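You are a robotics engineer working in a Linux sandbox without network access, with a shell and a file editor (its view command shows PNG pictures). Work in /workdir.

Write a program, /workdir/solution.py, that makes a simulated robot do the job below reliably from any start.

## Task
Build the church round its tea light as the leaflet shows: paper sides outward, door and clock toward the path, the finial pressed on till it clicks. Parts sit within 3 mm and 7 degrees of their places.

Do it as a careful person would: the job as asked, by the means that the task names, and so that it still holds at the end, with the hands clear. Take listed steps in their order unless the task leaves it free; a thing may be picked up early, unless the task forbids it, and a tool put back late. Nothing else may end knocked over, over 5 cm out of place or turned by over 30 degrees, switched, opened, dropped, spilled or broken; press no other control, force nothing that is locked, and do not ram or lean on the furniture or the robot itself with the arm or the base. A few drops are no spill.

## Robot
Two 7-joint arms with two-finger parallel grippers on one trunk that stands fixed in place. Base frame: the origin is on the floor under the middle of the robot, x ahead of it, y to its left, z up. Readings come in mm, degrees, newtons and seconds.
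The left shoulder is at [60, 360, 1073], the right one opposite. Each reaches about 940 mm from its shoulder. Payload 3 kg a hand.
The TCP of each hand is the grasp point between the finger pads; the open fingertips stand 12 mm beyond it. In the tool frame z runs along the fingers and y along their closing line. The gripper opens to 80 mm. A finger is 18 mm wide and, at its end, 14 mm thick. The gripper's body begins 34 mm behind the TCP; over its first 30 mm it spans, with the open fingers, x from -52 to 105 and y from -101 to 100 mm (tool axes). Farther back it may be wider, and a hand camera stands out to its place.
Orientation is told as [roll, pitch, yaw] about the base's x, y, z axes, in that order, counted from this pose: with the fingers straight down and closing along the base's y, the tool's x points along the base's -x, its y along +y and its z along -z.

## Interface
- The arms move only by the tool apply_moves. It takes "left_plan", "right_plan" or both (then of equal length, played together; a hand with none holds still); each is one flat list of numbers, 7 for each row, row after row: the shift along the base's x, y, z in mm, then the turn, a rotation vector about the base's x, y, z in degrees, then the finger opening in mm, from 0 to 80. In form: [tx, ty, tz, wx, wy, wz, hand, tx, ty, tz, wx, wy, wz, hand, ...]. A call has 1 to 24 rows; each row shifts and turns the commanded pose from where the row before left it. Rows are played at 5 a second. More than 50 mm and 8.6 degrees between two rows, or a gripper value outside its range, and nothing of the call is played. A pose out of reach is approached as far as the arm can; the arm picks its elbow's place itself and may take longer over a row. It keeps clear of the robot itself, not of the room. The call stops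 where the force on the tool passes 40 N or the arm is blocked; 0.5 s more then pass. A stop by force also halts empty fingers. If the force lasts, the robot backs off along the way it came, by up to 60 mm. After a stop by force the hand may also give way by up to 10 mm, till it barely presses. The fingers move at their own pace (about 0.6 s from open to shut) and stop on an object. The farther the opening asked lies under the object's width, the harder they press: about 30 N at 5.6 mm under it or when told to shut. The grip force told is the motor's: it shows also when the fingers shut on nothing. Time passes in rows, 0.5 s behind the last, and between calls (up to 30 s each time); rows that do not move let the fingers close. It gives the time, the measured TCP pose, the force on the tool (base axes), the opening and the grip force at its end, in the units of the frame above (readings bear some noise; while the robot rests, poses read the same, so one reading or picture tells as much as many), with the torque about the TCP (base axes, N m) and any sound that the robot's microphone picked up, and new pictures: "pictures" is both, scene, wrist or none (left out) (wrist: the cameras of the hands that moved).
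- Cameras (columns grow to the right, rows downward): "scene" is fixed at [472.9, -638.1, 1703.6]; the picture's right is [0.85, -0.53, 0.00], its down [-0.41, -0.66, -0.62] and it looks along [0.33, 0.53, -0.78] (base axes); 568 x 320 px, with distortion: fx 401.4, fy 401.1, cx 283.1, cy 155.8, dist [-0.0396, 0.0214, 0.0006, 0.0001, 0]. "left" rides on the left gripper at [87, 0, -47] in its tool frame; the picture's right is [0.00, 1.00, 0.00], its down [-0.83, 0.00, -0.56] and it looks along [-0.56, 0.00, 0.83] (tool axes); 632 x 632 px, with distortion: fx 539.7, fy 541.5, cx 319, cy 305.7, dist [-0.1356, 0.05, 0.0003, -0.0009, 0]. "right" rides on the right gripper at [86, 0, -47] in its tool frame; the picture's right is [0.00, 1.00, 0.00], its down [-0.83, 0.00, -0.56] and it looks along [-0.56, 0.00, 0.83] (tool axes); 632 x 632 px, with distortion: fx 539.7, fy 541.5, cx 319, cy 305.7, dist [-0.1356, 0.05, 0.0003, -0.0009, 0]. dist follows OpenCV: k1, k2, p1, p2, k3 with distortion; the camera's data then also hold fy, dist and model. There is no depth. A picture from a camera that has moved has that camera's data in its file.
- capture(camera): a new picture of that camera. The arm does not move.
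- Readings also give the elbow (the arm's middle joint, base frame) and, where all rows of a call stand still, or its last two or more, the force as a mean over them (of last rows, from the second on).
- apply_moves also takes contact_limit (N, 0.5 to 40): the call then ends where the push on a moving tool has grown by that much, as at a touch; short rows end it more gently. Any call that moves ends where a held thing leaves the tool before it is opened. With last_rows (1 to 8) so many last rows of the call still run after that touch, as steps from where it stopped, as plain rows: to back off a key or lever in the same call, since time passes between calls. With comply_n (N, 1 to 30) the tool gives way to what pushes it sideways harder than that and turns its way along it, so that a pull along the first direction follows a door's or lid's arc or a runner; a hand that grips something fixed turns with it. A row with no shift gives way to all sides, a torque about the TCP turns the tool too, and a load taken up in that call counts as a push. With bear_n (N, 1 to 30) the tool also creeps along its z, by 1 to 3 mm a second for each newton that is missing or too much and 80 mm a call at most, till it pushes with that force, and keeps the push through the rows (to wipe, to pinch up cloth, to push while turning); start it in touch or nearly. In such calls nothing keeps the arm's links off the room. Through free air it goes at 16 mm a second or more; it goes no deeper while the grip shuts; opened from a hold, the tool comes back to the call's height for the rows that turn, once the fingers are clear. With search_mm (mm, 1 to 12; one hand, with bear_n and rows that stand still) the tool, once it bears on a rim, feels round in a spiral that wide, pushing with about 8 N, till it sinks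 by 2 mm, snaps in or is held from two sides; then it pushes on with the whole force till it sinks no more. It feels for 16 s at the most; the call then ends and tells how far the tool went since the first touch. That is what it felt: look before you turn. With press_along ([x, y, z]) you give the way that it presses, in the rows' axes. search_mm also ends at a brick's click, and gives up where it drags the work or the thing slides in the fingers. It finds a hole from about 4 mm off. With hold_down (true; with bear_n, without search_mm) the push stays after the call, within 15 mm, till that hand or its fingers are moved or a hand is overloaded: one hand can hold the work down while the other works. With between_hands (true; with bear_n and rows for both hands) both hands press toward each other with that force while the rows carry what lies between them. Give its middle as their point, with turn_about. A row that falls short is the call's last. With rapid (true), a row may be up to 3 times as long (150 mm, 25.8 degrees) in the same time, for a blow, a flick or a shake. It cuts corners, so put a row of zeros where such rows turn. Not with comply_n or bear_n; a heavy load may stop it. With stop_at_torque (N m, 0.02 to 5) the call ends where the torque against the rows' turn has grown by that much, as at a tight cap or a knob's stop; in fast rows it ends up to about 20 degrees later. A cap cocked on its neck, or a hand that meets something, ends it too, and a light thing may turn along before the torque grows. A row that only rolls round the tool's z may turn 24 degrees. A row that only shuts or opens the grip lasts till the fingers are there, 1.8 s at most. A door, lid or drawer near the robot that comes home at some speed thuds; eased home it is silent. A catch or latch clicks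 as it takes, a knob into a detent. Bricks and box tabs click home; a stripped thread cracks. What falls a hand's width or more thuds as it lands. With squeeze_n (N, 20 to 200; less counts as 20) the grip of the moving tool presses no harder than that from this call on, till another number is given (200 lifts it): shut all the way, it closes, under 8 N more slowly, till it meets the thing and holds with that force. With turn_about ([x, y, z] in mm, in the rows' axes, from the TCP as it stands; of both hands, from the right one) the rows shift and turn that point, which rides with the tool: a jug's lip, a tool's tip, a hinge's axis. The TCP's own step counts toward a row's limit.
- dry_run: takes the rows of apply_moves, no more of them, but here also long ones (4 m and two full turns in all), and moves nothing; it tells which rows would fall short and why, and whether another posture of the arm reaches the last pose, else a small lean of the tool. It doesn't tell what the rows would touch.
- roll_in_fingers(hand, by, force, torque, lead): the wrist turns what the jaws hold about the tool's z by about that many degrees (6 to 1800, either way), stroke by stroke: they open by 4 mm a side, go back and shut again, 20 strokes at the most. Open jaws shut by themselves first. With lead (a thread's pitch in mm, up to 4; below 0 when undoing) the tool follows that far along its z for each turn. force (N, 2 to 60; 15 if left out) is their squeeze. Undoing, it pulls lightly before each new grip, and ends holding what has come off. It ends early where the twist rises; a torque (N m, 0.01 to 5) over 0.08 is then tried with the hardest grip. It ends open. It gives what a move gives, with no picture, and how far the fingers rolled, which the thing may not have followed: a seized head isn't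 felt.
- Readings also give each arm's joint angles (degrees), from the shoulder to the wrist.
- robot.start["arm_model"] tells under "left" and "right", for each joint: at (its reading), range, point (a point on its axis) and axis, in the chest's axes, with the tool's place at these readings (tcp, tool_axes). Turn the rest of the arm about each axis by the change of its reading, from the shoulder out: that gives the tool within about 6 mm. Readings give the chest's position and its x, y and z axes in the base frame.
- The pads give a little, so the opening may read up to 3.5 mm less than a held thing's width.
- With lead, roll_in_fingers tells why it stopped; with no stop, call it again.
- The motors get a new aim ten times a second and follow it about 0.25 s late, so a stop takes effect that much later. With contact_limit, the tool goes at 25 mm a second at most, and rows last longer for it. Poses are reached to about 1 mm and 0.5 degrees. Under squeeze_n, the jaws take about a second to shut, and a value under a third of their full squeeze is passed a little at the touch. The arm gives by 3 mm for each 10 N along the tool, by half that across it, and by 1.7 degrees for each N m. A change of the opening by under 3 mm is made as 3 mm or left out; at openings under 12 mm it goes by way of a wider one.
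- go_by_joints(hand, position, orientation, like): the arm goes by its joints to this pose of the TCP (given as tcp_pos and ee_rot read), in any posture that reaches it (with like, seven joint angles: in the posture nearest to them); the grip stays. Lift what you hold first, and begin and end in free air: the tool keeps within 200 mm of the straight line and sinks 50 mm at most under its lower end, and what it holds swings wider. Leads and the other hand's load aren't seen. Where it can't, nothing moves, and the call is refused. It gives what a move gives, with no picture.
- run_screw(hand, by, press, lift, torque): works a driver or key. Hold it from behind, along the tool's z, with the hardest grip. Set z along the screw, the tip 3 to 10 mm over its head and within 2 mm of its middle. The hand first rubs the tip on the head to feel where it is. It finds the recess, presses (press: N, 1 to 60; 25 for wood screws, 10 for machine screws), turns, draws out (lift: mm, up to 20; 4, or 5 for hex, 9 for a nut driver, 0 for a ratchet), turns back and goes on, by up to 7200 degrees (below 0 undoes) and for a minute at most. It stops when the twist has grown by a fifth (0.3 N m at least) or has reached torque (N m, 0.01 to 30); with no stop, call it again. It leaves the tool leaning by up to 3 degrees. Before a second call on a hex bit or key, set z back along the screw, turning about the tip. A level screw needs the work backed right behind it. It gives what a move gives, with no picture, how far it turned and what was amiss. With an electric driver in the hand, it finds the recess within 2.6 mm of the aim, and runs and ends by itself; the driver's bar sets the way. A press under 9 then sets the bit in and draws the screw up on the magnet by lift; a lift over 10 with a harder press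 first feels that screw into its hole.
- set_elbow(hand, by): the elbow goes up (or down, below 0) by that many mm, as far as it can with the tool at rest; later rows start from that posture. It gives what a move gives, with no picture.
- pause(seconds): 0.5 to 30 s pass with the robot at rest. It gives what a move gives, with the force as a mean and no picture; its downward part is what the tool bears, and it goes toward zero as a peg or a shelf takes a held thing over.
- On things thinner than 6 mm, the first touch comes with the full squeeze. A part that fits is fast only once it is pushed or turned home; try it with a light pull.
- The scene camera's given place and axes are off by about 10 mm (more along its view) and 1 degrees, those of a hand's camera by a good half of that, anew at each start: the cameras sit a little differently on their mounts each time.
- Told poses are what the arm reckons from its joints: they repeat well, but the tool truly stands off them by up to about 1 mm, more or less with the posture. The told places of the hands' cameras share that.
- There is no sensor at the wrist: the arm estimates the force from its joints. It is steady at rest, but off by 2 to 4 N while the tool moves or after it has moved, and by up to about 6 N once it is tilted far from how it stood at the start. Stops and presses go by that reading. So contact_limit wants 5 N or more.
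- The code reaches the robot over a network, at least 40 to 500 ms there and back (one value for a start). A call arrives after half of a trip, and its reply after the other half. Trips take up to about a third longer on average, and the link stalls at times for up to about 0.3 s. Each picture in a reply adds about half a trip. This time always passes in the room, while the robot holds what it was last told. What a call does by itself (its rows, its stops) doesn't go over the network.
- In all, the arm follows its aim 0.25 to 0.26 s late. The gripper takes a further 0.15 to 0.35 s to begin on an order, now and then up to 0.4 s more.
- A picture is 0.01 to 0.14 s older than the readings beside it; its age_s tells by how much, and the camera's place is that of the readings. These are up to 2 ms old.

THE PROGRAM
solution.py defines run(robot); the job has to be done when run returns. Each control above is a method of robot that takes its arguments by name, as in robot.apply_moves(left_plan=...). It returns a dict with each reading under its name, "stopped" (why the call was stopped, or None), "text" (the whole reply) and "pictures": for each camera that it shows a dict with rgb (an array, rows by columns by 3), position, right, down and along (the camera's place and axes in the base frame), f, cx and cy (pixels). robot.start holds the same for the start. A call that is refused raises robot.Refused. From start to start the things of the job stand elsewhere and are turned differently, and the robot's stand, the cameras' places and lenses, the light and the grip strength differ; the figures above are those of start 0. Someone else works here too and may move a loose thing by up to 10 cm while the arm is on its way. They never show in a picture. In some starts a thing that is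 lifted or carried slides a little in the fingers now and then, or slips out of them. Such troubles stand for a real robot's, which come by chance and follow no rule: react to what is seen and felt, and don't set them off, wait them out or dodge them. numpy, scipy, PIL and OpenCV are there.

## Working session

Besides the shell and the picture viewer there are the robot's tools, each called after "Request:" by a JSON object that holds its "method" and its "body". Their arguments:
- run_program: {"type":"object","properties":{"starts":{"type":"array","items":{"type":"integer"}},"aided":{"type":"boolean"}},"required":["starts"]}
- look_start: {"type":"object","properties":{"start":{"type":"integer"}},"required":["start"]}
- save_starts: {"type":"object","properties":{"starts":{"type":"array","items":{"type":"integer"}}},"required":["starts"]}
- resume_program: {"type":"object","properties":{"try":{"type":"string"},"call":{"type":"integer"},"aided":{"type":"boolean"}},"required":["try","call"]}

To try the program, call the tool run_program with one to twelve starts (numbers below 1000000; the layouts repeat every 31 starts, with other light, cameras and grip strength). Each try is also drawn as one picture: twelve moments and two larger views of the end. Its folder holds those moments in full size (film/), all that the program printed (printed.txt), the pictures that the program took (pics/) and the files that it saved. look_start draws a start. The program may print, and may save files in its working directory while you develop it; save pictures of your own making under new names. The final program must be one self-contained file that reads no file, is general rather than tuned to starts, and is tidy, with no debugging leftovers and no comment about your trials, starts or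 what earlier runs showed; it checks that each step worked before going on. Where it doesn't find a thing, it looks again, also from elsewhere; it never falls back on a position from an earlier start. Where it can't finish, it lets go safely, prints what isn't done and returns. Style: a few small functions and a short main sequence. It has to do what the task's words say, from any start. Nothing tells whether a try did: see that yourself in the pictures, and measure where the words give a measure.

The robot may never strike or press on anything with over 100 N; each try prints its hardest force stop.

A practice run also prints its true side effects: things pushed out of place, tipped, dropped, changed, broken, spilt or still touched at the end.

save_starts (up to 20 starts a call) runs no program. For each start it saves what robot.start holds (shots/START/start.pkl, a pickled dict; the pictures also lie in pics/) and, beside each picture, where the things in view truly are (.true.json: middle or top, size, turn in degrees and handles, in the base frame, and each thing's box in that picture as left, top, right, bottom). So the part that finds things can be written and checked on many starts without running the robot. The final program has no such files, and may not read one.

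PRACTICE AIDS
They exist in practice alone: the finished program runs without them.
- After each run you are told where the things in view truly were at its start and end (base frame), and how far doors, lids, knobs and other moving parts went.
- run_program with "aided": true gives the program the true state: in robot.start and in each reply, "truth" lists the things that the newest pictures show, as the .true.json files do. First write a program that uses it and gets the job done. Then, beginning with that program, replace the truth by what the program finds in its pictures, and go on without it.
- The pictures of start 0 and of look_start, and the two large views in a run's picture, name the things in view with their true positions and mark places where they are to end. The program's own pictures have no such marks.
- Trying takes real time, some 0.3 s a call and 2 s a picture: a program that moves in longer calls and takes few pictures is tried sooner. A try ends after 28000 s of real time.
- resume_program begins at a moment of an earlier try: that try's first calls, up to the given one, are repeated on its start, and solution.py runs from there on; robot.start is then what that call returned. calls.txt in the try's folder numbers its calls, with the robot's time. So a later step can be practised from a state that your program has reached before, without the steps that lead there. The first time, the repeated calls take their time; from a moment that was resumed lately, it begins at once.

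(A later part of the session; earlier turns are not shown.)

```bash
cd /workdir; cat src/p1_geom.py src/p2_kit.py src/p3_view.py
```

```text
import collections
import contextlib
import functools

import cv2
import numpy as np
from scipy.ndimage import gaussian_filter1d
from scipy.optimize import least_squares
from scipy.spatial import ConvexHull
from scipy.spatial.transform import Rotation

# ---------------------------------------------------------------- poses (4 x 4, mm)


def pose(at=(0, 0, 0), roll=0, pitch=0, yaw=0):
    T = np.eye(4)
    T[:3, :3] = Rotation.from_euler("xyz", [roll, pitch, yaw], degrees=True).as_matrix()
    T[:3, 3] = at
    return T


def frame(at, axes):
    """The pose of a point and three axes."""
    T = pose(at)
    T[:3, :3] = Rotation.from_matrix(np.array(axes).T).as_matrix()
    return T


def inv(T):
    return np.linalg.inv(T)


def carry(T, points):
    return np.asarray(points, float) @ T[:3, :3].T + T[:3, 3]


def spread(poses, points):
    return points @ poses[:, :3, :3].transpose(0, 2, 1) + poses[:, None, :3, 3]


def raised(T, height):
    return pose((0, 0, height)) @ T


def twist(step):
    """The pose of a shift (mm) and a rotation vector (degrees)."""
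    T = pose(step[:3])
    T[:3, :3] = Rotation.from_rotvec(step[3:], degrees=True).as_matrix()
    return T


def untwist(T):
    return np.r_[T[:3, 3], Rotation.from_matrix(T[:3, :3]).as_rotvec(degrees=True)]


def gap(A, B):
    """Distance and angle between two poses."""
    step = untwist(inv(A) @ B)
    return np.linalg.norm(step[:3]), np.linalg.norm(step[3:])


def heading(T):
    return np.degrees(np.arctan2(T[1, 0], T[0, 0]))


def lean(T):
    return np.degrees(np.arccos(np.clip(T[2, 2], -1, 1)))


def unit(v):
    return v / np.maximum(np.linalg.norm(v, axis=-1, keepdims=True), 1e-9)


def first(row):
    return row[0]


# ---------------------------------------------------------------- shapes


class Solid:
    """A convex solid: its planes, and its edges with the normals of the faces that meet there."""

    def __init__(self, points, paint=None):
        hull = ConvexHull(np.asarray(points, float))
        self.paint = paint
        self.corners = hull.points[hull.vertices]
        self.triangles = hull.points[hull.simplices]
        self.normals = hull.equations[:, :3]
        self.planes = np.unique(hull.equations.round(5) + 0.0, axis=0)
        self.middle = (self.corners.min(0) + self.corners.max(0)) / 2
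        self.radius = np.linalg.norm(self.corners - self.middle, axis=1).max()
        self.edges = [(*hull.points[np.delete(hull.simplices[i], k)], self.normals[i], self.normals[j])
                      for i, row in enumerate(hull.neighbors) for k, j in enumerate(row)
                      if i < j and self.normals[i] @ self.normals[j] < 0.99999]

    def distance(self, points):
        return (points @ self.planes[:, :3].T + self.planes[:, 3]).max(1)

    def hides(self, eye, points):
        """Which sight lines from the eye to the points pass through the solid, and do not just graze it."""
        rays = points - eye
        near = np.linalg.norm(np.cross(unit(rays), self.middle - eye), axis=1) < self.radius
        start = self.planes[:, :3] @ eye + self.planes[:, 3] + 0.15
        rate = rays[near] @ self.planes[:, :3].T
        cross = -start / np.where(abs(rate) < 1e-9, 1e-9, rate)
        enter = np.where(rate < -1e-9, cross, 0).max(1, initial=0)
        leave = np.where(rate > -1e-9, cross, 1).min(1, initial=1)
        near[near] = enter < leave
        return near


@functools.lru_cache(None)
def skin(solid, step):
    """Points spread over a solid's faces."""
    points = []
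    for corners in solid.triangles:
        count = int(np.linalg.norm(corners - np.roll(corners, 1, 0), axis=1).max() / step * 1.5) + 1
        shares = [(i, j, count - i - j) for i in range(count + 1) for j in range(count + 1 - i)]
        points.append(np.array(shares) @ corners / count)
    points = np.vstack([solid.corners] + points)
    return points[np.unique(np.floor(points / step + 0.5), axis=0, return_index=True)[1]]


def skins(solids, step):
    return np.vstack([skin(solid, step) for solid in solids])


class Shape:
    """Solids and flat outlines, with points spread along all their edges. Marks are solids that repaint the skin."""

    def __init__(self, solids, outlines=(), marks=(), step=2.0):
        self.solids, self.outlines, self.marks, self.step, self.paint = solids, outlines, marks, step, solids[0].paint
        self.corners = np.vstack([s.corners for s in solids])
        self.middle = (self.corners.min(0) + self.corners.max(0)) / 2
        edges = [e for s in solids for e in s.edges]
        edges += [(a, b, n, n) for line, n in outlines for a, b in zip(line, np.roll(line, -1, 0))]
        rows = []
        for a, b, left, right in edges:
            count = max(1, int(np.linalg.norm(b - a) / step))
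            rows += [(a + (b - a) * (i + 0.5) / count, unit(b - a), left, right) for i in range(count)]
        self.points, self.along, self.left, self.right = np.array(rows, float).transpose(1, 0, 2)
        bend = (self.left * self.right).sum(1)
        self.sharp = (bend < 0.85) | (bend > 0.99999)

    def dots(self):
        """Points on the skin, by paint."""
        points = skins(self.solids, 1.5 * self.step)
        paints = np.array([s.paint for s in self.solids for _ in skin(s, 1.5 * self.step)], object)
        for mark in self.marks:
            paints[mark.distance(points) < 0] = mark.paint
        return {paint: points[paints == paint] for paint in dict.fromkeys(paints) if paint}

    def bearing(self, placed):
        """This shape joined with the bare solids of shapes placed in its frame."""
        solids = [Solid(carry(T, solid.corners)) for shape, T in placed for solid in shape.solids]
        return Shape(self.solids + solids, self.outlines, self.marks, self.step) if solids else self

    def hides(self, eye, points):
        return np.any([s.hides(eye, points) for s in self.solids], axis=0)

    def showing(self, eye):
        """Indices of the edge points that an eye, given in the shape's frame, can see."""
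        sight = unit(eye - self.points)
        left, right = (self.left * sight).sum(1), (self.right * sight).sum(1)
        index = np.flatnonzero((left * right < 0) | (self.sharp & (np.minimum(left, right) > 0.1)))
        return index[~self.hides(eye, self.points[index])]


def unhidden(eye, points, placed):
    """Which points an eye sees with none of the placed shapes before them."""
    clear = np.ones(len(points), bool)
    for shape, T in placed:
        back = inv(T)
        clear[clear] = ~shape.hides(carry(back, eye), carry(back, points[clear]))
    return clear


def square(x, y, z, at=(0, 0)):
    return [(at[0] + i * x, at[1] + j * y, z) for i, j in ((-1, -1), (1, -1), (1, 1), (-1, 1))]


def circle(radius, z, at=(0, 0), count=24):
    angles = np.arange(count) * 2 * np.pi / count
    return [(at[0] + radius * np.cos(a), at[1] + radius * np.sin(a), z) for a in angles]


def box(x, y, z, paint=None):
    return Solid([(i, j, k) for i in x for j in y for k in z], paint)


def turned(profile, paint=None):
    return Solid([p for radius, z in profile for p in circle(radius, z)], paint)


def slab(outline, y, paint=None):
    return Solid([(x, j, z) for x, z in outline for j in y], paint)


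def dial(radius, z):
    return [(x, z + y) for x, y, _ in circle(radius, 0)]
# ---------------------------------------------------------------- the kit and the hand, in their own frames
# A part's origin is the middle of its underside; its front (paper, clock, path) faces -y.

UP = np.array([0.0, 0.0, 1.0])
DOWN = pose(pitch=180)
SLOTS = (-63, -21, 21, 63)
STUB = -24.7
PAPER = (-4, -2.9)
GABLE = [(-44, 0), (44, 0), (44, 74), (0, 118), (-44, 74)]


def chamfered(x, y, z, cut, paint):
    x, y = sorted(x), sorted(y)
    top = [(i, j, z[1]) for i in (x[0] + cut, x[1] - cut) for j in (y[0] + cut, y[1] - cut)]
    return Solid([(i, j, k) for i in x for j in y for k in (z[0], z[1] - cut)] + top, paint)


def peg(z, y=0):
    return chamfered((-6, 6), (y - 6, y + 6), (z, z + 8), 1.5, "wood")


def base_shape():
    inner, groove, outer, across = (-9, -3.35), (-3.35, 3.35), (3.35, 9), (-9, 9)
    bars = ((groove, groove), (inner, inner), (outer, (-9, 3.35)), (across, outer))
    posts = [chamfered(i * (48 + np.array(x)), j * (52 + np.array(y)), (20, 82.2), 1.2, "white")
             for i in (-1, 1) for j in (-1, 1) for x, y in bars]
    holes = [circle(19.7, 20, count=40), circle(11.55, 20, (-98, -30)), circle(11.55, 20, (98, -30))]
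    return Shape([box((-120, 120), (-75, 75), (0.4, 20), "white")] + posts, [(np.array(h), UP) for h in holes],
                 [Solid([(x, y, z + i) for x, y, z in hole for i in (-1, 1)], "wood") for hole in holes], 4)


def roof_shape():
    halves = [slab([(0, 60), (i * 59.9, 0), (i * 53.7, 0), (0, 53.7)], (-66, 66), "green") for i in (-1, 1)]
    stub = [slab([(0, 59.9), (i * 17, 43), (i * 17, 83), (0, 83)], (STUB - 17, STUB + 17), "white") for i in (-1, 1)]
    return Shape(halves + stub + [peg(83, STUB)], step=2.5)


def block_shape(height, paint, marks=()):
    return Shape([box((-17, 17), (-17, 17), (0, height), paint), peg(height)], marks=marks, step=1.5)


def wall_shape(outline, marks):
    return Shape([slab(outline, (-3, 3), "wood")], marks=[slab(outline, PAPER, "paper")] + marks)


BASE = base_shape()
ROOF = roof_shape()
HOLDER = Shape([box((-58, 58), (-82.5, 82.5), (0, 18), "wood")], step=3)
WALL = wall_shape([(-48, 0), (48, 0), (48, 66), (-48, 66)], [box((x - 7, x + 7), PAPER, (17, 47), "gold") for x in (-24, 0, 24)])
DOOR_GABLE = wall_shape(GABLE, [box((-13, 13), PAPER, (0, 47), "red")])
BLUE_GABLE = wall_shape(GABLE, [slab(dial(16, 59), PAPER, "blue")])
CLOCK = block_shape(30, "red", [slab(dial(10, 15.5), (-18, -16), "dial")])
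BELFRY = block_shape(40, "white")
SPIRE = Shape([Solid(square(17, 17, 0) + square(17, 17, 16.6) + square(5, 5, 55), "green"),
               turned([(2.5, 55), (2.5, 61.5), (1, 63)], "wood")], step=1.5)
FINIAL = Shape([turned([(7, 0), (7, 11)], "gold"),
                turned([(7, 11), (9.5, 14.2), (9.5, 21.7), (2.2, 30)], "gold")], step=1)
TEA_LIGHT = Shape([turned([(19, 0), (19, 18)], "white"), turned([(2.5, 18), (4.5, 24), (0.7, 36)], "gold")], step=1.5)
TREE = Shape([turned([(12, 16), (17.5, 26), (17, 42), (2, 95)], "bristle"), turned([(10.9, 0), (10.9, 16)], "wood")])
LEAFLET = Shape([Solid([(x, y, z) for x in (-210, 210) for y, z in ((0, 5.5), (150, 265.5), (152, 264), (2, 4))],
                       "white")], step=8)


@functools.lru_cache(None)
def hand_shape(opening, whole=True):
    """The fingers at an opening and, if whole, the gripper's body, its camera and the wrist."""
    solids = []
    for side in (-1, 1):
        def level(half, near, far, z):
            return [(x, side * (opening / 2 + y), z) for x in (-half, half) for y in (near, far)]
        solids += [Solid(level(9, 0, 14, 12) + level(9, 0, 15, -6.5)),
                   Solid(level(10, 6, 16, -6.5) + level(11, 12, 28, -25) + level(11, 12, 28, -34))]
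    if whole:
        solids += [Solid(square(20, 101, -34) + square(31, 104, -100) + square(31, 95, -150)),
                   box((-52, -26), (-19, 19), (-84, -44)),
                   slab([(71, -62), (91, -45), (108, -64), (92, -83), (25, -104), (25, -90)], (-18, 18))]
    return Shape(solids, step=5)


def tip_shape(opening):
    """The bright plates that the hand's camera sees on the fingertips."""
    return Shape([box((10.08, 10.1), side * (opening / 2 + np.array([9, 13.8])), (-6.65, 8.85), "white")
                  for side in (-1, 1)], step=1)
# ---------------------------------------------------------------- pictures and edge fitting

NUDGES = [twist(0.1 * axis) for axis in np.eye(6)]
PAINTS = {"white": ((-0.04, 0.05), (-0.1, 0.05), (0.9, 9)),
          "paper": ((-0.01, 0.07), (-0.16, -0.02), (0.5, 9)),
          "dial": ((-0.02, 0.22), (-0.28, 0.02), (0.3, 9)),
          "wood": ((0.08, 0.25), (-0.36, -0.17), (0.2, 9)),
          "gold": ((0.08, 0.3), (-1.3, -0.42), (0.1, 9)),
          "red": ((0.45, 1.3), (-0.15, 0.15), (-0.1, 9)),
          "green": ((-0.55, -0.28), (-0.25, -0.08), (0.1, 9)),
          "blue": ((-0.6, -0.1), (0.2, 0.9), (-0.2, 9)),
          "bristle": ((-0.05, 0.07), (-0.1, 0.03), (0.35, 1.25))}


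def disc(radius):
    return cv2.getStructuringElement(cv2.MORPH_ELLIPSE, (2 * radius + 1,) * 2)


class View:
    """One picture, from a camera at tool @ mount. Blinds are the placed shapes of the fingers before it."""

    def __init__(self, picture, tool, mount, blinds):
        self.tool, self.mount, self.blinds = tool, mount, blinds
        self.focal = np.array([picture["f"], picture.get("fy", picture["f"])], float)
        self.centre = np.array([picture["cx"], picture["cy"]], float)
        self.dist = np.array(picture.get("dist", np.zeros(5)), float)
        self.rgb = np.asarray(picture["rgb"], np.uint8)
        self.size = np.array(self.rgb.shape[1::-1])
        self.grains, self.tints = {}, {}

    @property
    def camera(self):
        return self.tool @ self.mount

    def lens(self, points):
        x, y = (points[:, :2] / np.maximum(points[:, 2:], 1)).T.clip(-1.3, 1.3)
        k1, k2, p1, p2, k3 = self.dist
        r = x * x + y * y
        scale = 1 + r * (k1 + r * (k2 + r * k3))
        bent = [x * scale + 2 * p1 * x * y + p2 * (r + 2 * x * x), y * scale + p1 * (r + 2 * y * y) + 2 * p2 * x * y]
        return np.column_stack(bent) * self.focal + self.centre

    def project(self, points):
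        return self.lens(carry(inv(self.camera), points))

    def inside(self, pixels, border=3):
        return ((pixels >= border) & (pixels <= self.size - 1 - border)).all(1)

    def rays(self, pixels):
        plain = (np.asarray(pixels, float).reshape(-1, 1, 2) - self.centre) / self.focal
        plain = cv2.undistortPoints(plain, np.eye(3), self.dist)[:, 0]
        return np.column_stack([plain, np.ones(len(plain))]) @ self.camera[:3, :3].T

    def ground(self, pixels, z):
        """Where the sight lines of pixels meet the level z."""
        eye, rays = self.camera[:3, 3], self.rays(pixels)
        return eye + rays * ((z - eye[2]) / np.minimum(rays[:, 2:], -1e-3))

    def free(self, points, others=()):
        """Which points lie in the picture with neither the hand nor one of the other things before them."""
        return self.inside(self.project(points)) & unhidden(self.camera[:3, 3], points, self.blinds + list(others))

    def edges(self, shape, T, others=()):
        """The visible edge points of a shape: index, pixel and the edge's normal in the picture."""
        index = shape.showing(carry(inv(T), self.camera[:3, 3]))
        index = index[self.free(carry(T, shape.points[index]), others)]
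        pixels = self.project(carry(T, shape.points[index]))
        along = self.project(carry(T, shape.points[index] + 0.2 * shape.along[index])) - pixels
        return index, pixels, unit(along)[:, ::-1] * [1, -1]

    def cover(self, placed):
        """The pixels that placed shapes take up."""
        mask = np.zeros(self.rgb.shape[:2], np.uint8)
        for shape, T in placed:
            for solid in shape.solids:
                corners = carry(inv(self.camera) @ T, solid.corners)
                if corners[:, 2].min() > 1:
                    cv2.fillConvexPoly(mask, cv2.convexHull(np.rint(self.lens(corners)).astype(np.int32)), 1)
        return mask

    def vacant(self, others):
        """The pixels well clear of the hand and the other things."""
        return cv2.dilate(self.cover(self.blinds + list(others)), np.ones((7, 7), np.uint8)) == 0

    def colours(self):
        """Per pixel, the logarithms of redness, blueness and brightness against the dark counter."""
        image = cv2.GaussianBlur(self.rgb.astype(np.float32), (0, 0), 1) + 8
        level = image.mean(2)
        image = np.log(image / np.median(image[level <= np.percentile(level, 40)], axis=0))
        return np.dstack([image[..., 0] - image[..., 1], image[..., 2] - image[..., 1], image.max(2)])

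    def tint(self, paint):
        """Per pixel, how well it matches a paint, from 0 to 1."""
        if paint not in self.tints:
            low, high = np.array(PAINTS[paint], np.float32).T
            miss = np.maximum(low - self.colours, self.colours - high).clip(0) / np.float32([0.04, 0.05, 0.2])
            match = np.exp(-np.square(miss).sum(2))
            if paint == "bristle":
                level = self.colours[..., 2]
                rough = cv2.medianBlur(abs(level - cv2.GaussianBlur(level, (0, 0), 2.5)), 5)
                match *= np.clip(cv2.GaussianBlur(rough, (0, 0), 3) / 0.016 - 0.4, 0, 1)
                match = cv2.morphologyEx(cv2.medianBlur(match, 5), cv2.MORPH_OPEN, disc(6))
            self.tints[paint] = match
        return self.tints[paint]

    def grain(self, blur):
        """Per pixel, the direction of the colour steps near it as a doubled-angle vector of length 0 to 1."""
        if blur not in self.grains:
            image = cv2.GaussianBlur(np.sqrt(self.rgb.astype(np.float32) + 20) * 24, (0, 0), 1.0)
            x, y = (cv2.Sobel(image, -1, *axis, scale=1 / 8) for axis in ((1, 0), (0, 1)))
            tensor = np.dstack([(x * x - y * y).sum(2), (2 * x * y).sum(2), (x * x + y * y).sum(2)])
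            tensor = cv2.GaussianBlur(tensor[..., :2] / (tensor[..., 2:] + 20), (0, 0), blur)
            self.grains[blur] = tensor * max(1, blur / 1.5)
        return self.grains[blur]

    def steps(self, pixels, normals, reach):
        """The three strongest colour steps across each edge point: offsets in pixels, and strengths."""
        offsets = np.arange(-reach - 2.5, reach + 2.6, 0.5)
        image, profile = self.rgb.astype(np.float32), 0
        for side in (-1.2, 0, 1.2):
            middle = pixels + side * normals[:, ::-1] * [1, -1]
            where = (middle[:, None] + offsets[:, None] * normals[:, None]).astype(np.float32)
            profile = profile + cv2.remap(image, where, None, cv2.INTER_LINEAR, borderMode=cv2.BORDER_REPLICATE) / 3
        slope = np.linalg.norm(gaussian_filter1d(profile, 1.3, axis=1, order=1), axis=2) * 2
        before, here, after = slope[:, 3:-5], slope[:, 4:-4], slope[:, 5:-3]
        peaks = np.where((here > before) & (here >= after), here, 0)
        where = offsets[4:-4] + 0.25 * (before - after) / np.minimum(before - 2 * here + after, -1e-6)
        best = np.argsort(-peaks, axis=1)[:, :3]
        return np.take_along_axis(where, best, 1), np.take_along_axis(peaks, best, 1)


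def pixel_slopes(view, points, axes):
    """How the pixels of points move per unit of each part of a twist about the given axes, a pose."""
    pixels, local = view.project(points), carry(inv(axes), points)
    return np.array([view.project(carry(axes @ nudge, local)) - pixels for nudge in NUDGES]) / 0.1


def match_edges(view, shape, T, axes, reach, others):
    """Per visible edge point: how a twist moves it across its edge, its miss in pixels, and a weight."""
    index, pixels, normals = view.edges(shape, T, others)
    if len(index) < 4:
        return np.zeros((0, 6)), np.zeros(0), np.zeros(0)
    offsets, strengths = view.steps(pixels, normals, reach)
    trust = np.clip((strengths - 2.5) / 10, 0, 1) * (strengths / (strengths[:, :1] + 1e-6)) ** 0.5
    weights = trust / (1 + (offsets / (0.4 * reach)) ** 2) ** 2
    best = weights.argmax(1)[:, None]
    slopes = (pixel_slopes(view, carry(T, shape.points[index]), axes) * normals).sum(2).T
    return slopes, np.take_along_axis(offsets, best, 1)[:, 0], np.take_along_axis(weights, best, 1)[:, 0]


def fit(views, shape, T, pivot, slack, others=(), reaches=(6, 4, 3, 2, 2)):
    """Slide a shape's edges onto the pictures. Slack is how far it may stray, per axis of the pivot, a frame
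    that rides on the shape. Gives the pose and the share of the visible edge that was found there."""
    stiffness, strayed = 1 / np.square(np.array(slack, float)), np.zeros(6)
    for reach in reaches:
        matches = [match_edges(view, shape, T, T @ pivot, reach, others) for view in views]
        slopes, misses, weights = (np.concatenate(part) for part in zip(*matches))
        if len(misses) < 8:
            return T, 0.0
        robust = weights
        for _ in range(4):
            weighted = slopes.T * robust
            step = np.linalg.solve(weighted @ slopes + np.diag(stiffness), weighted @ misses - stiffness * strayed)
            robust = weights / (1 + ((misses - slopes @ step) / (0.3 * reach)) ** 2)
        T, strayed = T @ pivot @ twist(step) @ inv(pivot), strayed + step
    return T, float(np.mean((weights > 0.03) & (abs(misses - slopes @ step) < 1.2)))


def grid(spans, step):
    """All twists within the half widths given per axis; step is one number or one per axis."""
    axes = [np.linspace(-half, half, 2 * int(np.ceil(half / size)) + 1)
            for half, size in zip(spans, np.broadcast_to(step, 6))]
    return np.stack(np.meshgrid(*axes), -1).reshape(-1, 6)


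def search(views, shape, guesses, pivot, twists, blur=2.0, others=(), keep=3, paint=False):
    """The poses, among the guesses moved by the small twists, that lie best along the pictures' edges
    and, if asked, on the shape's paint."""
    def sample(view, image, points, T):
        shifts = np.tensordot(twists, pixel_slopes(view, points, T @ pivot), 1)
        where = np.rint(view.project(points) + shifts).astype(int).clip(0, view.size - 1)
        return image[where[..., 1], where[..., 0]]

    found, dots = [], shape.dots[shape.paint]
    dots = dots[::len(dots) // 60 + 1]
    for T in guesses:
        total, count = np.zeros(len(twists)), 0
        for view in views:
            index, _, normals = view.edges(shape, T, others)
            some = np.unique(np.linspace(0, len(index) - 1, min(len(index), 160)).astype(int))
            grain, (x, y) = sample(view, view.grain(blur), carry(T, shape.points[index[some]]), T), normals[some].T
            total += grain[..., 0] @ (x * x - y * y) + grain[..., 1] @ (2 * x * y)
            count += len(some)
            if paint:
                total += len(some) * sample(view, view.tint(shape.paint), carry(T, dots), T).mean(1)
        for _ in range(keep if len(guesses) < 4 else 1):
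            best = total.argmax()
            found.append((total[best] / (count + 10), T @ pivot @ twist(twists[best]) @ inv(pivot)))
            total[np.linalg.norm(twists - twists[best], axis=1) < 3] = -1e3
    return [T for _, T in sorted(found, key=first, reverse=True)[:keep]]


def best_fit(views, shape, starts, pivot, slack, others=(), reaches=(6, 4, 3, 2, 2)):
    return max((fit(views, shape, T, pivot, slack, others, reaches) for T in starts), key=lambda pair: pair[1])


def level_pivot(shape, T):
    """A frame in the middle of a shape that is level when the shape stands at T."""
    pivot = pose(shape.middle)
    if lean(T) > 20:
        pivot[:3, :3] = T[:3, :3].T
    return pivot
```

```bash
cd /workdir; cat src/p4_find.py src/p5_arm.py src/p6_plan.py
```

```text
# ---------------------------------------------------------------- finding things

CELL = 4.0


def patch(shape, rest):
    """The middle and the half sides of the low part of a shape that lies in a rest."""
    corners = carry(rest, shape.corners)
    corners = corners[corners[:, 2] < 70]
    return (corners.min(0) + corners.max(0)) / 2, np.ptp(corners[:, :2], axis=0).clip(18, None) / 2


def spots(views, shape, rest, centre, radius, others, count):
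    """The places near centre, a point on the table, where a patch of the shape's paint and size stands out."""
    middle, half = patch(shape, rest)
    ticks = np.arange(-radius, radius + 1, CELL)
    cells = np.stack(np.meshgrid(ticks, ticks, [min(middle[2], 30)]), -1)[:, :, 0] + centre
    tint, seen = np.zeros((2, len(ticks), len(ticks)))
    for view in views:
        pixels = view.project(cells.reshape(-1, 3)).reshape(*tint.shape, 2).astype(np.float32)
        pixels[np.linalg.norm(cells - view.camera[:3, 3], axis=2) > 750] = -9
        vacant = view.vacant(others).astype(np.float32)
        tint += cv2.remap(view.tint(shape.paint) * vacant, pixels, None, cv2.INTER_LINEAR)
        seen += cv2.remap(vacant, pixels, None, cv2.INTER_LINEAR)
    tint = cv2.morphologyEx(((tint + 0.1) / (seen + 0.25)).astype(np.float32), cv2.MORPH_CLOSE, np.ones((5, 5)))
    score = 0
    reach = int(np.hypot(*half) / CELL) + 7
    plane = np.stack(np.meshgrid(*[np.arange(-reach, reach + 1) * CELL] * 2), -1)
    for yaw in np.arange(0, 180, 600 / half.max() if half.max() > 30 else 180):
        out = (abs(plane @ pose(yaw=yaw)[:2, :2]) - half).max(2)
        inside, ring = out < -1, (out > 7) & (out < 24)
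        score = np.maximum(score, cv2.filter2D(tint, -1, inside / inside.sum() - ring / ring.sum()))
    found = []
    while len(found) < count and score.max() > 0.1:
        found.append(cells[np.unravel_index(score.argmax(), score.shape)] * [1, 1, 0] + centre * UP)
        score[np.linalg.norm((cells - found[-1])[..., :2], axis=2) < 1.3 * half.max() + 12] = 0
    return found


def best_views(views, point, others, count=3):
    """The views that show a point best: near, unhidden and well inside the picture."""
    def merit(view):
        margin = (view.size / 2 - abs(view.project(point[None])[0] - view.size / 2)).min()
        return min(margin, 90) * (0.2 + view.free(point[None], others)[0]) / np.linalg.norm(view.camera[:3, 3] - point)
    return sorted((view for view in views if merit(view) > 0), key=lambda view: -merit(view))[:count]


def likeness(views, shape, T, others):
    """How well the paints show on a shape standing at T, how much its paint shows round it,
    and the share of it that the best view has in sight."""
    matches, halo, sight = collections.defaultdict(list), [], 0
    for view in views:
        shown = []
        for paint, dots in shape.dots.items():
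            dots = carry(T, dots[~shape.hides(carry(inv(T), view.camera[:3, 3]), dots)])
            free = view.free(dots, others)
            x, y = np.rint(view.project(dots[free])).astype(int).T
            matches[paint] += view.tint(paint)[y, x].tolist()
            shown += free.tolist()
        away, sight = cv2.distanceTransform(1 - view.cover([(shape, T)]), cv2.DIST_L2, 3), max(sight, np.mean(shown))
        halo += view.tint(shape.paint)[(away > 4) & (away < 12) & view.vacant(others)].tolist()
    weights = {paint: len(match) ** 0.25 for paint, match in matches.items() if len(match) > 5}
    inside = sum(weight * np.mean(matches[paint]) for paint, weight in weights.items())
    return inside / (sum(weights.values()) + 0.1), sum(halo) / (len(halo) + 20), sight


def facing(eye, shape, T):
    """Those dots of the last mark on the front of a shape standing at T that face an eye."""
    dots = carry(T, shape.dots[shape.marks[-1].paint])
    return dots[unit(eye - dots) @ T[:3, 1] < -0.22]


def painted(views, shape, T, others):
    """How well its last mark shows on the front of a shape standing at T; below 0 if no picture shows that place."""
    scores, paint = [], shape.marks[-1].paint
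    for view in views:
        dots = facing(view.camera[:3, 3], shape, T)
        x, y = np.rint(view.project(dots[view.free(dots, others)])).astype(int).T
        if len(x) > 0.25 * len(shape.dots[paint]):
            scores.append(view.tint(paint)[y, x].mean())
    note("painted", "", scores=scores)
    return np.percentile(scores, 75) if scores else -1


def locate(views, shape, guesses, others, spans, slack=(3, 3, 0.3, 0.01, 0.01, 3)):
    """The best pose within spans (per axis of a level frame) of the guesses, and its merit, from 0 to about 1."""
    pivot, coarse = level_pivot(shape, guesses[0]), max(1, max(spans[:3]) / 8)
    degree = np.degrees(1.5 * coarse / np.linalg.norm(shape.corners[:, :2] - shape.middle[:2], axis=1).max())
    twists = grid(spans, (coarse, coarse, 2 * coarse, degree, degree, degree))
    found = []
    for T in search(views, shape, guesses, pivot, twists, 1 + coarse, others, 6 if shape is FINIAL else 4, True):
        T, share = fit(views, shape, T, pivot, slack, others)
        paint, halo, sight = likeness(views, shape, T, others)
        found.append(((share + paint - halo) / 2 * min(1, sight / (0.1 if shape is LEAFLET else 0.4)), T))
    return max(found, key=first)


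def find(views, shape, rests, turns, centre, radius, others, count, enough=0.72, rise=0):
    """Poses of a shape lying in one of its rests near centre, with their merits, the best first."""
    found = []
    for spot in spots(views, shape, rests[0], centre, radius, others, count):
        if found and max(map(first, found)) > enough:
            break
        near = best_views(views, spot + patch(shape, rests[0])[0] * UP, others)
        for rest in rests if near else ():
            size, whole = np.ptp(shape.corners, axis=0).max(), 360 if lean(rest) > 20 else 360 / turns
            step = 0 if whole < 20 else 30 if size < 70 else 15
            middle = pose(-patch(shape, rest)[0] * [1, 1, 0]) @ rest
            guesses = [pose(spot, yaw=yaw) @ middle for yaw in np.arange(0, whole, step or 360)]
            span = np.clip(size / 2.5, 10, 24)
            found.append(locate(near, shape, guesses, others, (span, span, rise, 0, 0, step / 2),
                                (3, 3, 0.3 + rise / 4, 0.01, 0.01, 3)))
    return sorted(found, key=first, reverse=True)
# ---------------------------------------------------------------- arms

BALL = unit(np.array([p for p in np.ndindex(5, 5, 5) if 0 in p or 4 in p]) - 2.0)


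class Trouble(Exception):
    """A step did not go as planned."""


class Lost(Trouble):
    """A thing is not where it was thought to be, and has to be looked for."""

    def __init__(self, why, *things):
        super().__init__(why)
        for thing in things:
            thing.lost = True


class Chain:
    """An arm's kinematics, for many postures at once."""

    def __init__(self, model, chest):
        self.zero = np.array(model["at"], float)
        self.points = carry(chest, model["point"])
        self.axes = unit(np.array(model["axis"], float)) @ chest[:3, :3].T
        self.home = chest @ frame(model["tcp"], model["tool_axes"])
        low, high = np.array(model["range"], float).T
        self.low = np.maximum(low + 5, [-160, -70, -65, 33, -115, -20, -360])
        self.high = np.minimum(high - 5, [160, 85, 65, 165, 115, 170, 360])

    def forward(self, joints):
        """Tool poses, and the points and axes of the joints."""
        turn, shift, points, axes = np.eye(3)[None], np.zeros((len(joints), 3)), [], []
        for angle, point, axis in zip((joints - self.zero).T, self.points, self.axes):
            points.append(turn @ point + shift)
            axes.append(turn @ axis + 0 * shift)
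            turn = turn @ Rotation.from_rotvec(np.outer(angle, axis), degrees=True).as_matrix()
            shift = points[-1] - turn @ point
        tools = np.tile(np.eye(4), (len(joints), 1, 1))
        tools[:, :3, :3], tools[:, :3, 3] = turn, shift
        return tools @ self.home, np.stack(points, 1), np.stack(axes, 1)

    def follow(self, targets, joints, rounds=16):
        """Postures for the targets, reached from the given ones, and which of them got there."""
        joints, reached, busy = np.array(joints, float), np.zeros(len(targets), bool), np.arange(len(targets))
        for _ in range(rounds):
            now, wanted = joints[busy], targets[busy]
            tools, points, axes = self.forward(now)
            turn = Rotation.from_matrix(wanted[:, :3, :3] @ tools[:, :3, :3].transpose(0, 2, 1))
            error = np.hstack([wanted[:, :3, 3] - tools[:, :3, 3], 3 * turn.as_rotvec(degrees=True)])
            reached[busy] = np.linalg.norm(error, axis=1) < 0.5
            slopes = np.concatenate([np.radians(np.cross(axes, tools[:, None, :3, 3] - points)), 3 * axes], 2)
            ease = np.tile([1, 1, 0.15, 1, 0.6, 1, 1], (len(now), 1))
            for _ in range(2):
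                eased = slopes * ease[..., None]
                step = (eased @ np.linalg.solve(slopes.transpose(0, 2, 1) @ eased + 0.1 * np.eye(6),
                                                error[..., None]))[..., 0]
                ease[((now >= self.high) & (step > 0)) | ((now <= self.low) & (step < 0))] = 1e-4
            step *= np.minimum(1, 25 / (abs(step).max(1, keepdims=True) + 1e-9))
            joints[busy] = np.where(reached[busy, None], now, np.clip(now + step, self.low, self.high))
            busy = busy[~reached[busy]]
            if not len(busy):
                break
        return joints, reached

    def strain(self, joints):
        """How awkward postures are: near their limits, stretched or twisted."""
        room = np.minimum(joints - self.low, self.high - joints)
        return (np.clip(1 - room / 20, 0, 1) ** 2).sum(1) * 2 + (joints[:, 2] / 50) ** 2 + (joints[:, 4] / 90) ** 2

    def outline(self, joints):
        """Tool poses, and points on balls that stand for the forearm and the wrist."""
        tools, points, axes = self.forward(joints)
        wrist, down = points[:, 5], tools[:, :3, 2]
        along = axes[:, 4] * np.sign(self.axes[4] @ (self.points[5] - self.points[3]))
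        aside = unit(np.cross(points[:, 6] - wrist, down))
        balls = [(wrist - back * along + out * aside, radius) for back, out, radius in
                 ((0, 0, 55), (0, 80, 50), (70, 85, 42), (140, 70, 45), (210, 20, 58), (290, 0, 60), (370, 0, 60))]
        balls += [(tools[:, :3, 3] - back * down, 46) for back in (150, 190, 230)]
        return tools, np.concatenate([centre[:, None] + radius * BALL for centre, radius in balls], 1)

    def solve(self, targets, barred=None):
        """The easiest posture for each target and its strain, which is infinite where there is none."""
        reach = targets[:, :3, 3] - 200 * targets[:, :3, 2] - self.points[0]
        swing = np.degrees(np.arctan2(reach[:, 1], reach[:, 0])) * np.sign(self.axes[0, 2])
        seeds = np.array([[-0.6 * elbow, 20, elbow, 90, 0, 70, wrist] for elbow in (0, -40, 40)
                          for wrist in (-160, -45, 70)])[:, None] + np.outer(swing, np.eye(7)[0])
        joints, reached = self.follow(np.tile(targets, (len(seeds), 1, 1)), seeds.reshape(-1, 7), 20)
        if barred and reached.any():
            reached[reached] = ~barred(joints[reached])
        strain = np.where(reached, self.strain(joints), np.inf).reshape(len(seeds), -1)
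        return joints.reshape(seeds.shape)[strain.argmin(0), np.arange(len(targets))], strain.min(0)


class Arm:
    """One arm with its gripper. Its camera stands at tool @ mount and its load, if any, at tool @ hold.
    Moves count from aim, the commanded pose, which is kept in step with the readings."""

    def __init__(self, robot, name):
        start, picture = robot.start, robot.start["pictures"][name]
        self.robot, self.name, self.side = robot, name, 1 if name == "left" else -1
        self.chain = Chain(start["arm_model"][name], frame(start["chest position"], start["chest axes"]))
        self.calibrated, self.parked, self.load, self.hold, self.aim, self.clicks = False, False, None, None, None, 0
        self.read(start)
        self.mount = inv(self.tool) @ frame(picture["position"], [picture[k] for k in ("right", "down", "along")])
        self.grip = min(80.0, self.opening)

    def read(self, reply):
        self.reply = reply
        self.tool = pose(reply[f"{self.name}_tcp_pos"], *reply[f"{self.name}_ee_rot"]) @ DOWN
        self.joints = np.array(reply[f"{self.name}_joint angles"], float)
        self.opening = float(reply[f"{self.name}_opening"])
        self.push = float(reply[f"{self.name}_contact_force"][2])
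        self.clicks += any(sound in str(reply.get("heard")) for sound in ("snap", "click"))
        if reply["stopped"] or "out of reach" in reply["text"] or self.aim is None:
            self.aim = self.tool.copy()
        elif abs(self.push) < 8:
            self.aim = self.aim @ twist(0.6 * untwist(inv(self.aim) @ self.tool))
        if self.load and (self.opening < 1.5 or "left the tool" in str(reply["stopped"])):
            thing, self.load = self.load, None
            thing.last = carry(self.tool @ self.hold, thing.shape.middle)
            raise Lost("it slipped out of the fingers", thing)

    def trace(self, poses, **options):
        """Pass through poses, one a row; False if the move was stopped."""
        for done in range(0, len(poses), 24):
            plan = []
            for T in poses[done:done + 24]:
                plan += [*(T - self.aim)[:3, 3].tolist(), *untwist(T @ inv(self.aim))[3:].tolist(), self.grip]
                self.aim = T.copy()
            self.read(self.robot.apply_moves(**{f"{self.name}_plan": plan}, **options))
            if self.reply["stopped"]:
                return False
        return True

    def move(self, T, pace, **options):
        """Go straight to a pose at pace mm a row; False if the move was stopped."""
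        way, (length, angle) = untwist(inv(self.aim) @ T), gap(self.aim, T)
        count = 1 + int(max(length / pace, angle / min(7, pace / 2)))
        return self.trace([self.aim @ twist(way * (i + 1) / count) for i in range(count)], **options)

    def go(self, T, pace=15.0, **options):
        if max(gap(self.aim, T)) > 0.1 and not self.move(T, pace, **options):
            raise Trouble(f"the {self.name} hand met something")

    def descend(self, T):
        """Go to a pose through air that should be free, ready to stop at a touch."""
        self.go(T, 5, contact_limit=12)

    def swing(self, joints):
        """Go by the joints into a posture or, if the robot refuses that, by rows along the same way."""
        far = abs(joints - self.joints).max()
        if far < 1:
            return
        tool = self.chain.forward(joints[None])[0][0]
        angles = Rotation.from_matrix((tool @ DOWN)[:3, :3]).as_euler("xyz", degrees=True)
        try:
            reply = self.robot.go_by_joints(hand=self.name, position=tool[:3, 3].tolist(),
                                            orientation=angles.tolist(), like=joints.tolist())
            self.aim = tool
            self.read(reply)
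        except self.robot.Refused:
            note("refused", self.name, at=self.joints.round(), to=joints.round())
            self.trace(self.chain.forward(np.linspace(self.joints, joints, int(far / 1.5) + 3)[1:])[0])
        if self.reply["stopped"]:
            raise Trouble(f"the {self.name} arm met something")

        self.grip = float(np.clip(opening, 0, 80))
        self.trace([self.aim])

    def look(self):
        self.trace([self.aim] * 2, pictures="wrist")
        picture = self.reply["pictures"].get(self.name) or self.robot.capture(camera=self.name)["pictures"][self.name]
        return View(picture, self.tool, self.mount, [(hand_shape(round(self.opening), False), self.tool)])
# ---------------------------------------------------------------- planning


class Room:
    """The heights of what stands on the table, on a 1 mm grid. What is clear of it is clear from above, too."""

    def __init__(self, table, placed):
        solids = [(solid, T) for shape, T in placed for solid in shape.solids]
        corners = np.vstack([carry(T, solid.corners) for solid, T in solids] + [np.zeros(3)])[:, :2]
        self.origin = np.floor(corners.min(0)) - 40
        heights = np.full((np.ceil(corners.max(0)) + 40 - self.origin).astype(int), table, np.float32)
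        for solid, T in solids:
            cells = carry(T, solid.corners)[:, :2] - self.origin
            (x0, y0), (x1, y1) = cells.min(0).astype(int), cells.max(0).astype(int) + 2
            a, b, c, d = (solid.planes @ inv(T)).T
            x, y = np.meshgrid(np.arange(x0, x1) + self.origin[0], np.arange(y0, y1) + self.origin[1], indexing="ij")
            z = (0.3 - a * x[..., None] - b * y[..., None] - d) / np.where(abs(c) < 1e-6, 1e-6, c)
            top, bottom = z[..., c > -1e-6].min(2), z[..., c <= -1e-6].max(2)
            heights[x0:x1, y0:y1] = np.maximum(heights[x0:x1, y0:y1], np.where(top >= bottom, top, table))
        self.table, self.maps = table, {0: heights}

    def hits(self, points, margin):
        """Per row of points, whether one of them comes closer to something than the margin."""
        if margin not in self.maps:
            self.maps[margin] = cv2.dilate(self.maps[0], disc(margin)) + 0.7 * margin
        heights = self.maps[margin]
        cells = np.rint(points[..., :2] - self.origin).astype(int).clip(0, np.array(heights.shape) - 1)
        return (points[..., 2] < heights[cells[..., 0], cells[..., 1]]).any(-1)

    def crowding(self, tools, opening):
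        """How tight the hand stands at each tool pose: 0 with room to spare, infinite where it would touch."""
        solids = hand_shape(round(opening)).solids
        fingers, body = spread(tools, skins(solids[:4], 3)), spread(tools, skins(solids[4:], 7))
        tight = self.hits(fingers, 3) + 1.0 * self.hits(body, 7) + self.hits(body, 15)
        tight += body[..., 2].min(1) < self.table + 24
        return np.where(self.hits(fingers, 1) | self.hits(body, 4), np.inf, 0.7 * tight)

    def blocks(self, arm, joints, margin):
        """In which postures the arm, its hand or its load come closer to something than the margin."""
        tools, links = arm.chain.outline(joints)
        points = skins(hand_shape(round(arm.opening)).solids, 10)
        if arm.load:
            points = np.vstack([points, carry(arm.hold, skins(arm.load.shape.solids, 8))])
        return self.hits(spread(tools, points), margin) | self.hits(links, 15 if margin > 8 else 8)


def rate(arm, room, tools, opening, rise):
    """Per tool pose, the cost of coming down to it from the height rise, and the posture at that height."""
    cost, postures = np.full(len(tools), np.inf), np.zeros((len(tools), 7))
    stretch = np.linalg.norm(tools[:, :3, 3] - 200 * tools[:, :3, 2] - arm.chain.points[0], axis=1)
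    index = np.flatnonzero((abs(tools[:, 2, 1]) < 0.15) & (stretch < 830) & (arm.side * tools[:, 1, 3] > -260))
    cost[index] = room.crowding(tools[index], opening)
    index = np.flatnonzero(cost < np.inf)
    if len(index):
        high, strain = arm.chain.solve(raised(tools[index], rise), lambda q: room.hits(arm.chain.outline(q)[1], 15))
        low, reached = arm.chain.follow(tools[index], high)
        reached &= ~room.hits(arm.chain.outline(low)[1], 15)
        cost[index] += np.where(reached, (strain + arm.chain.strain(low)) / 2, np.inf)
        postures[index] = high
    return cost, postures


def grasp_options(arm, room, thing, T, spare, rise):
    """For each grip on a thing that stands at T: the least cost, the tool pose and the posture above it."""
    tools = T @ thing.turns @ np.array([grip.pose for grip in thing.grips])[:, None]
    cost, postures = rate(arm, room, tools.reshape(-1, 4, 4), thing.grips[0].width + 2 * spare, rise)
    best = cost.reshape(len(tools), -1).argmin(1) + np.arange(len(tools)) * len(thing.turns)
    return cost[best], tools.reshape(-1, 4, 4)[best], postures[best]


def clearing(arm, room, joints):
    """The lowest tool pose and posture straight above a posture in which the arm stands clear."""
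    tools = np.array([raised(arm.chain.forward(joints[None])[0][0], height) for height in range(0, 200, 10)])
    postures, reached = arm.chain.follow(tools, np.tile(joints, (len(tools), 1)))
    clear = reached & ~room.blocks(arm, postures, 12)
    best = clear.argmax() if clear.any() else max(0, reached.sum() - 1)
    return tools[best], postures[best]


def route(arm, room, goal):
    """Postures that lead the arm from where it stands to the goal posture, clear of the room."""
    def line(a, b):
        return np.linspace(a, b, int(abs(b - a).max() / 1.5) + 8)

    def leaves(a, b, margin):
        blocked = room.blocks(arm, line(a, b), margin)
        return not blocked[blocked.argmin():].any()

    def lifts(joints):
        tool = arm.chain.forward(joints[None])[0][0]
        inward = unit((arm.chain.points[0] - tool[:3, 3]) * [1, 1, 0])
        ways = ((0, 0), (50, 0), (110, 0), (20, 70), (70, 70), (180, 30), (160, 150), (280, 100), (330, 250))
        targets = np.array([pose(up * UP + back * inward) @ tool for up, back in ways])
        postures = arm.chain.follow(targets, np.tile(joints, (len(ways), 1)))[0]
        return [(up + back, q) for (up, back), q in zip(ways, postures)
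                if up == 0 or (q[3] > min(40, joints[3]) and leaves(joints, q, 3) and leaves(joints, q, 8))]

    ends = lifts(goal)
    pairs = sorted(((g + h, a, b) for g, a in lifts(arm.joints) for h, b in ends), key=first)
    for margin in (30, 12):
        for _, a, b in pairs:
            way = line(a, b)
            heights = arm.chain.forward(way)[0][:, 2, 3]
            if heights.min() > min(heights[0], heights[-1]) - 40 and not room.blocks(arm, way, margin).any():
                return list(np.linspace(a, b, int(abs(b - a).max() / 60) + 2)) + [goal]
    raise Trouble("no free way for the arm")
```

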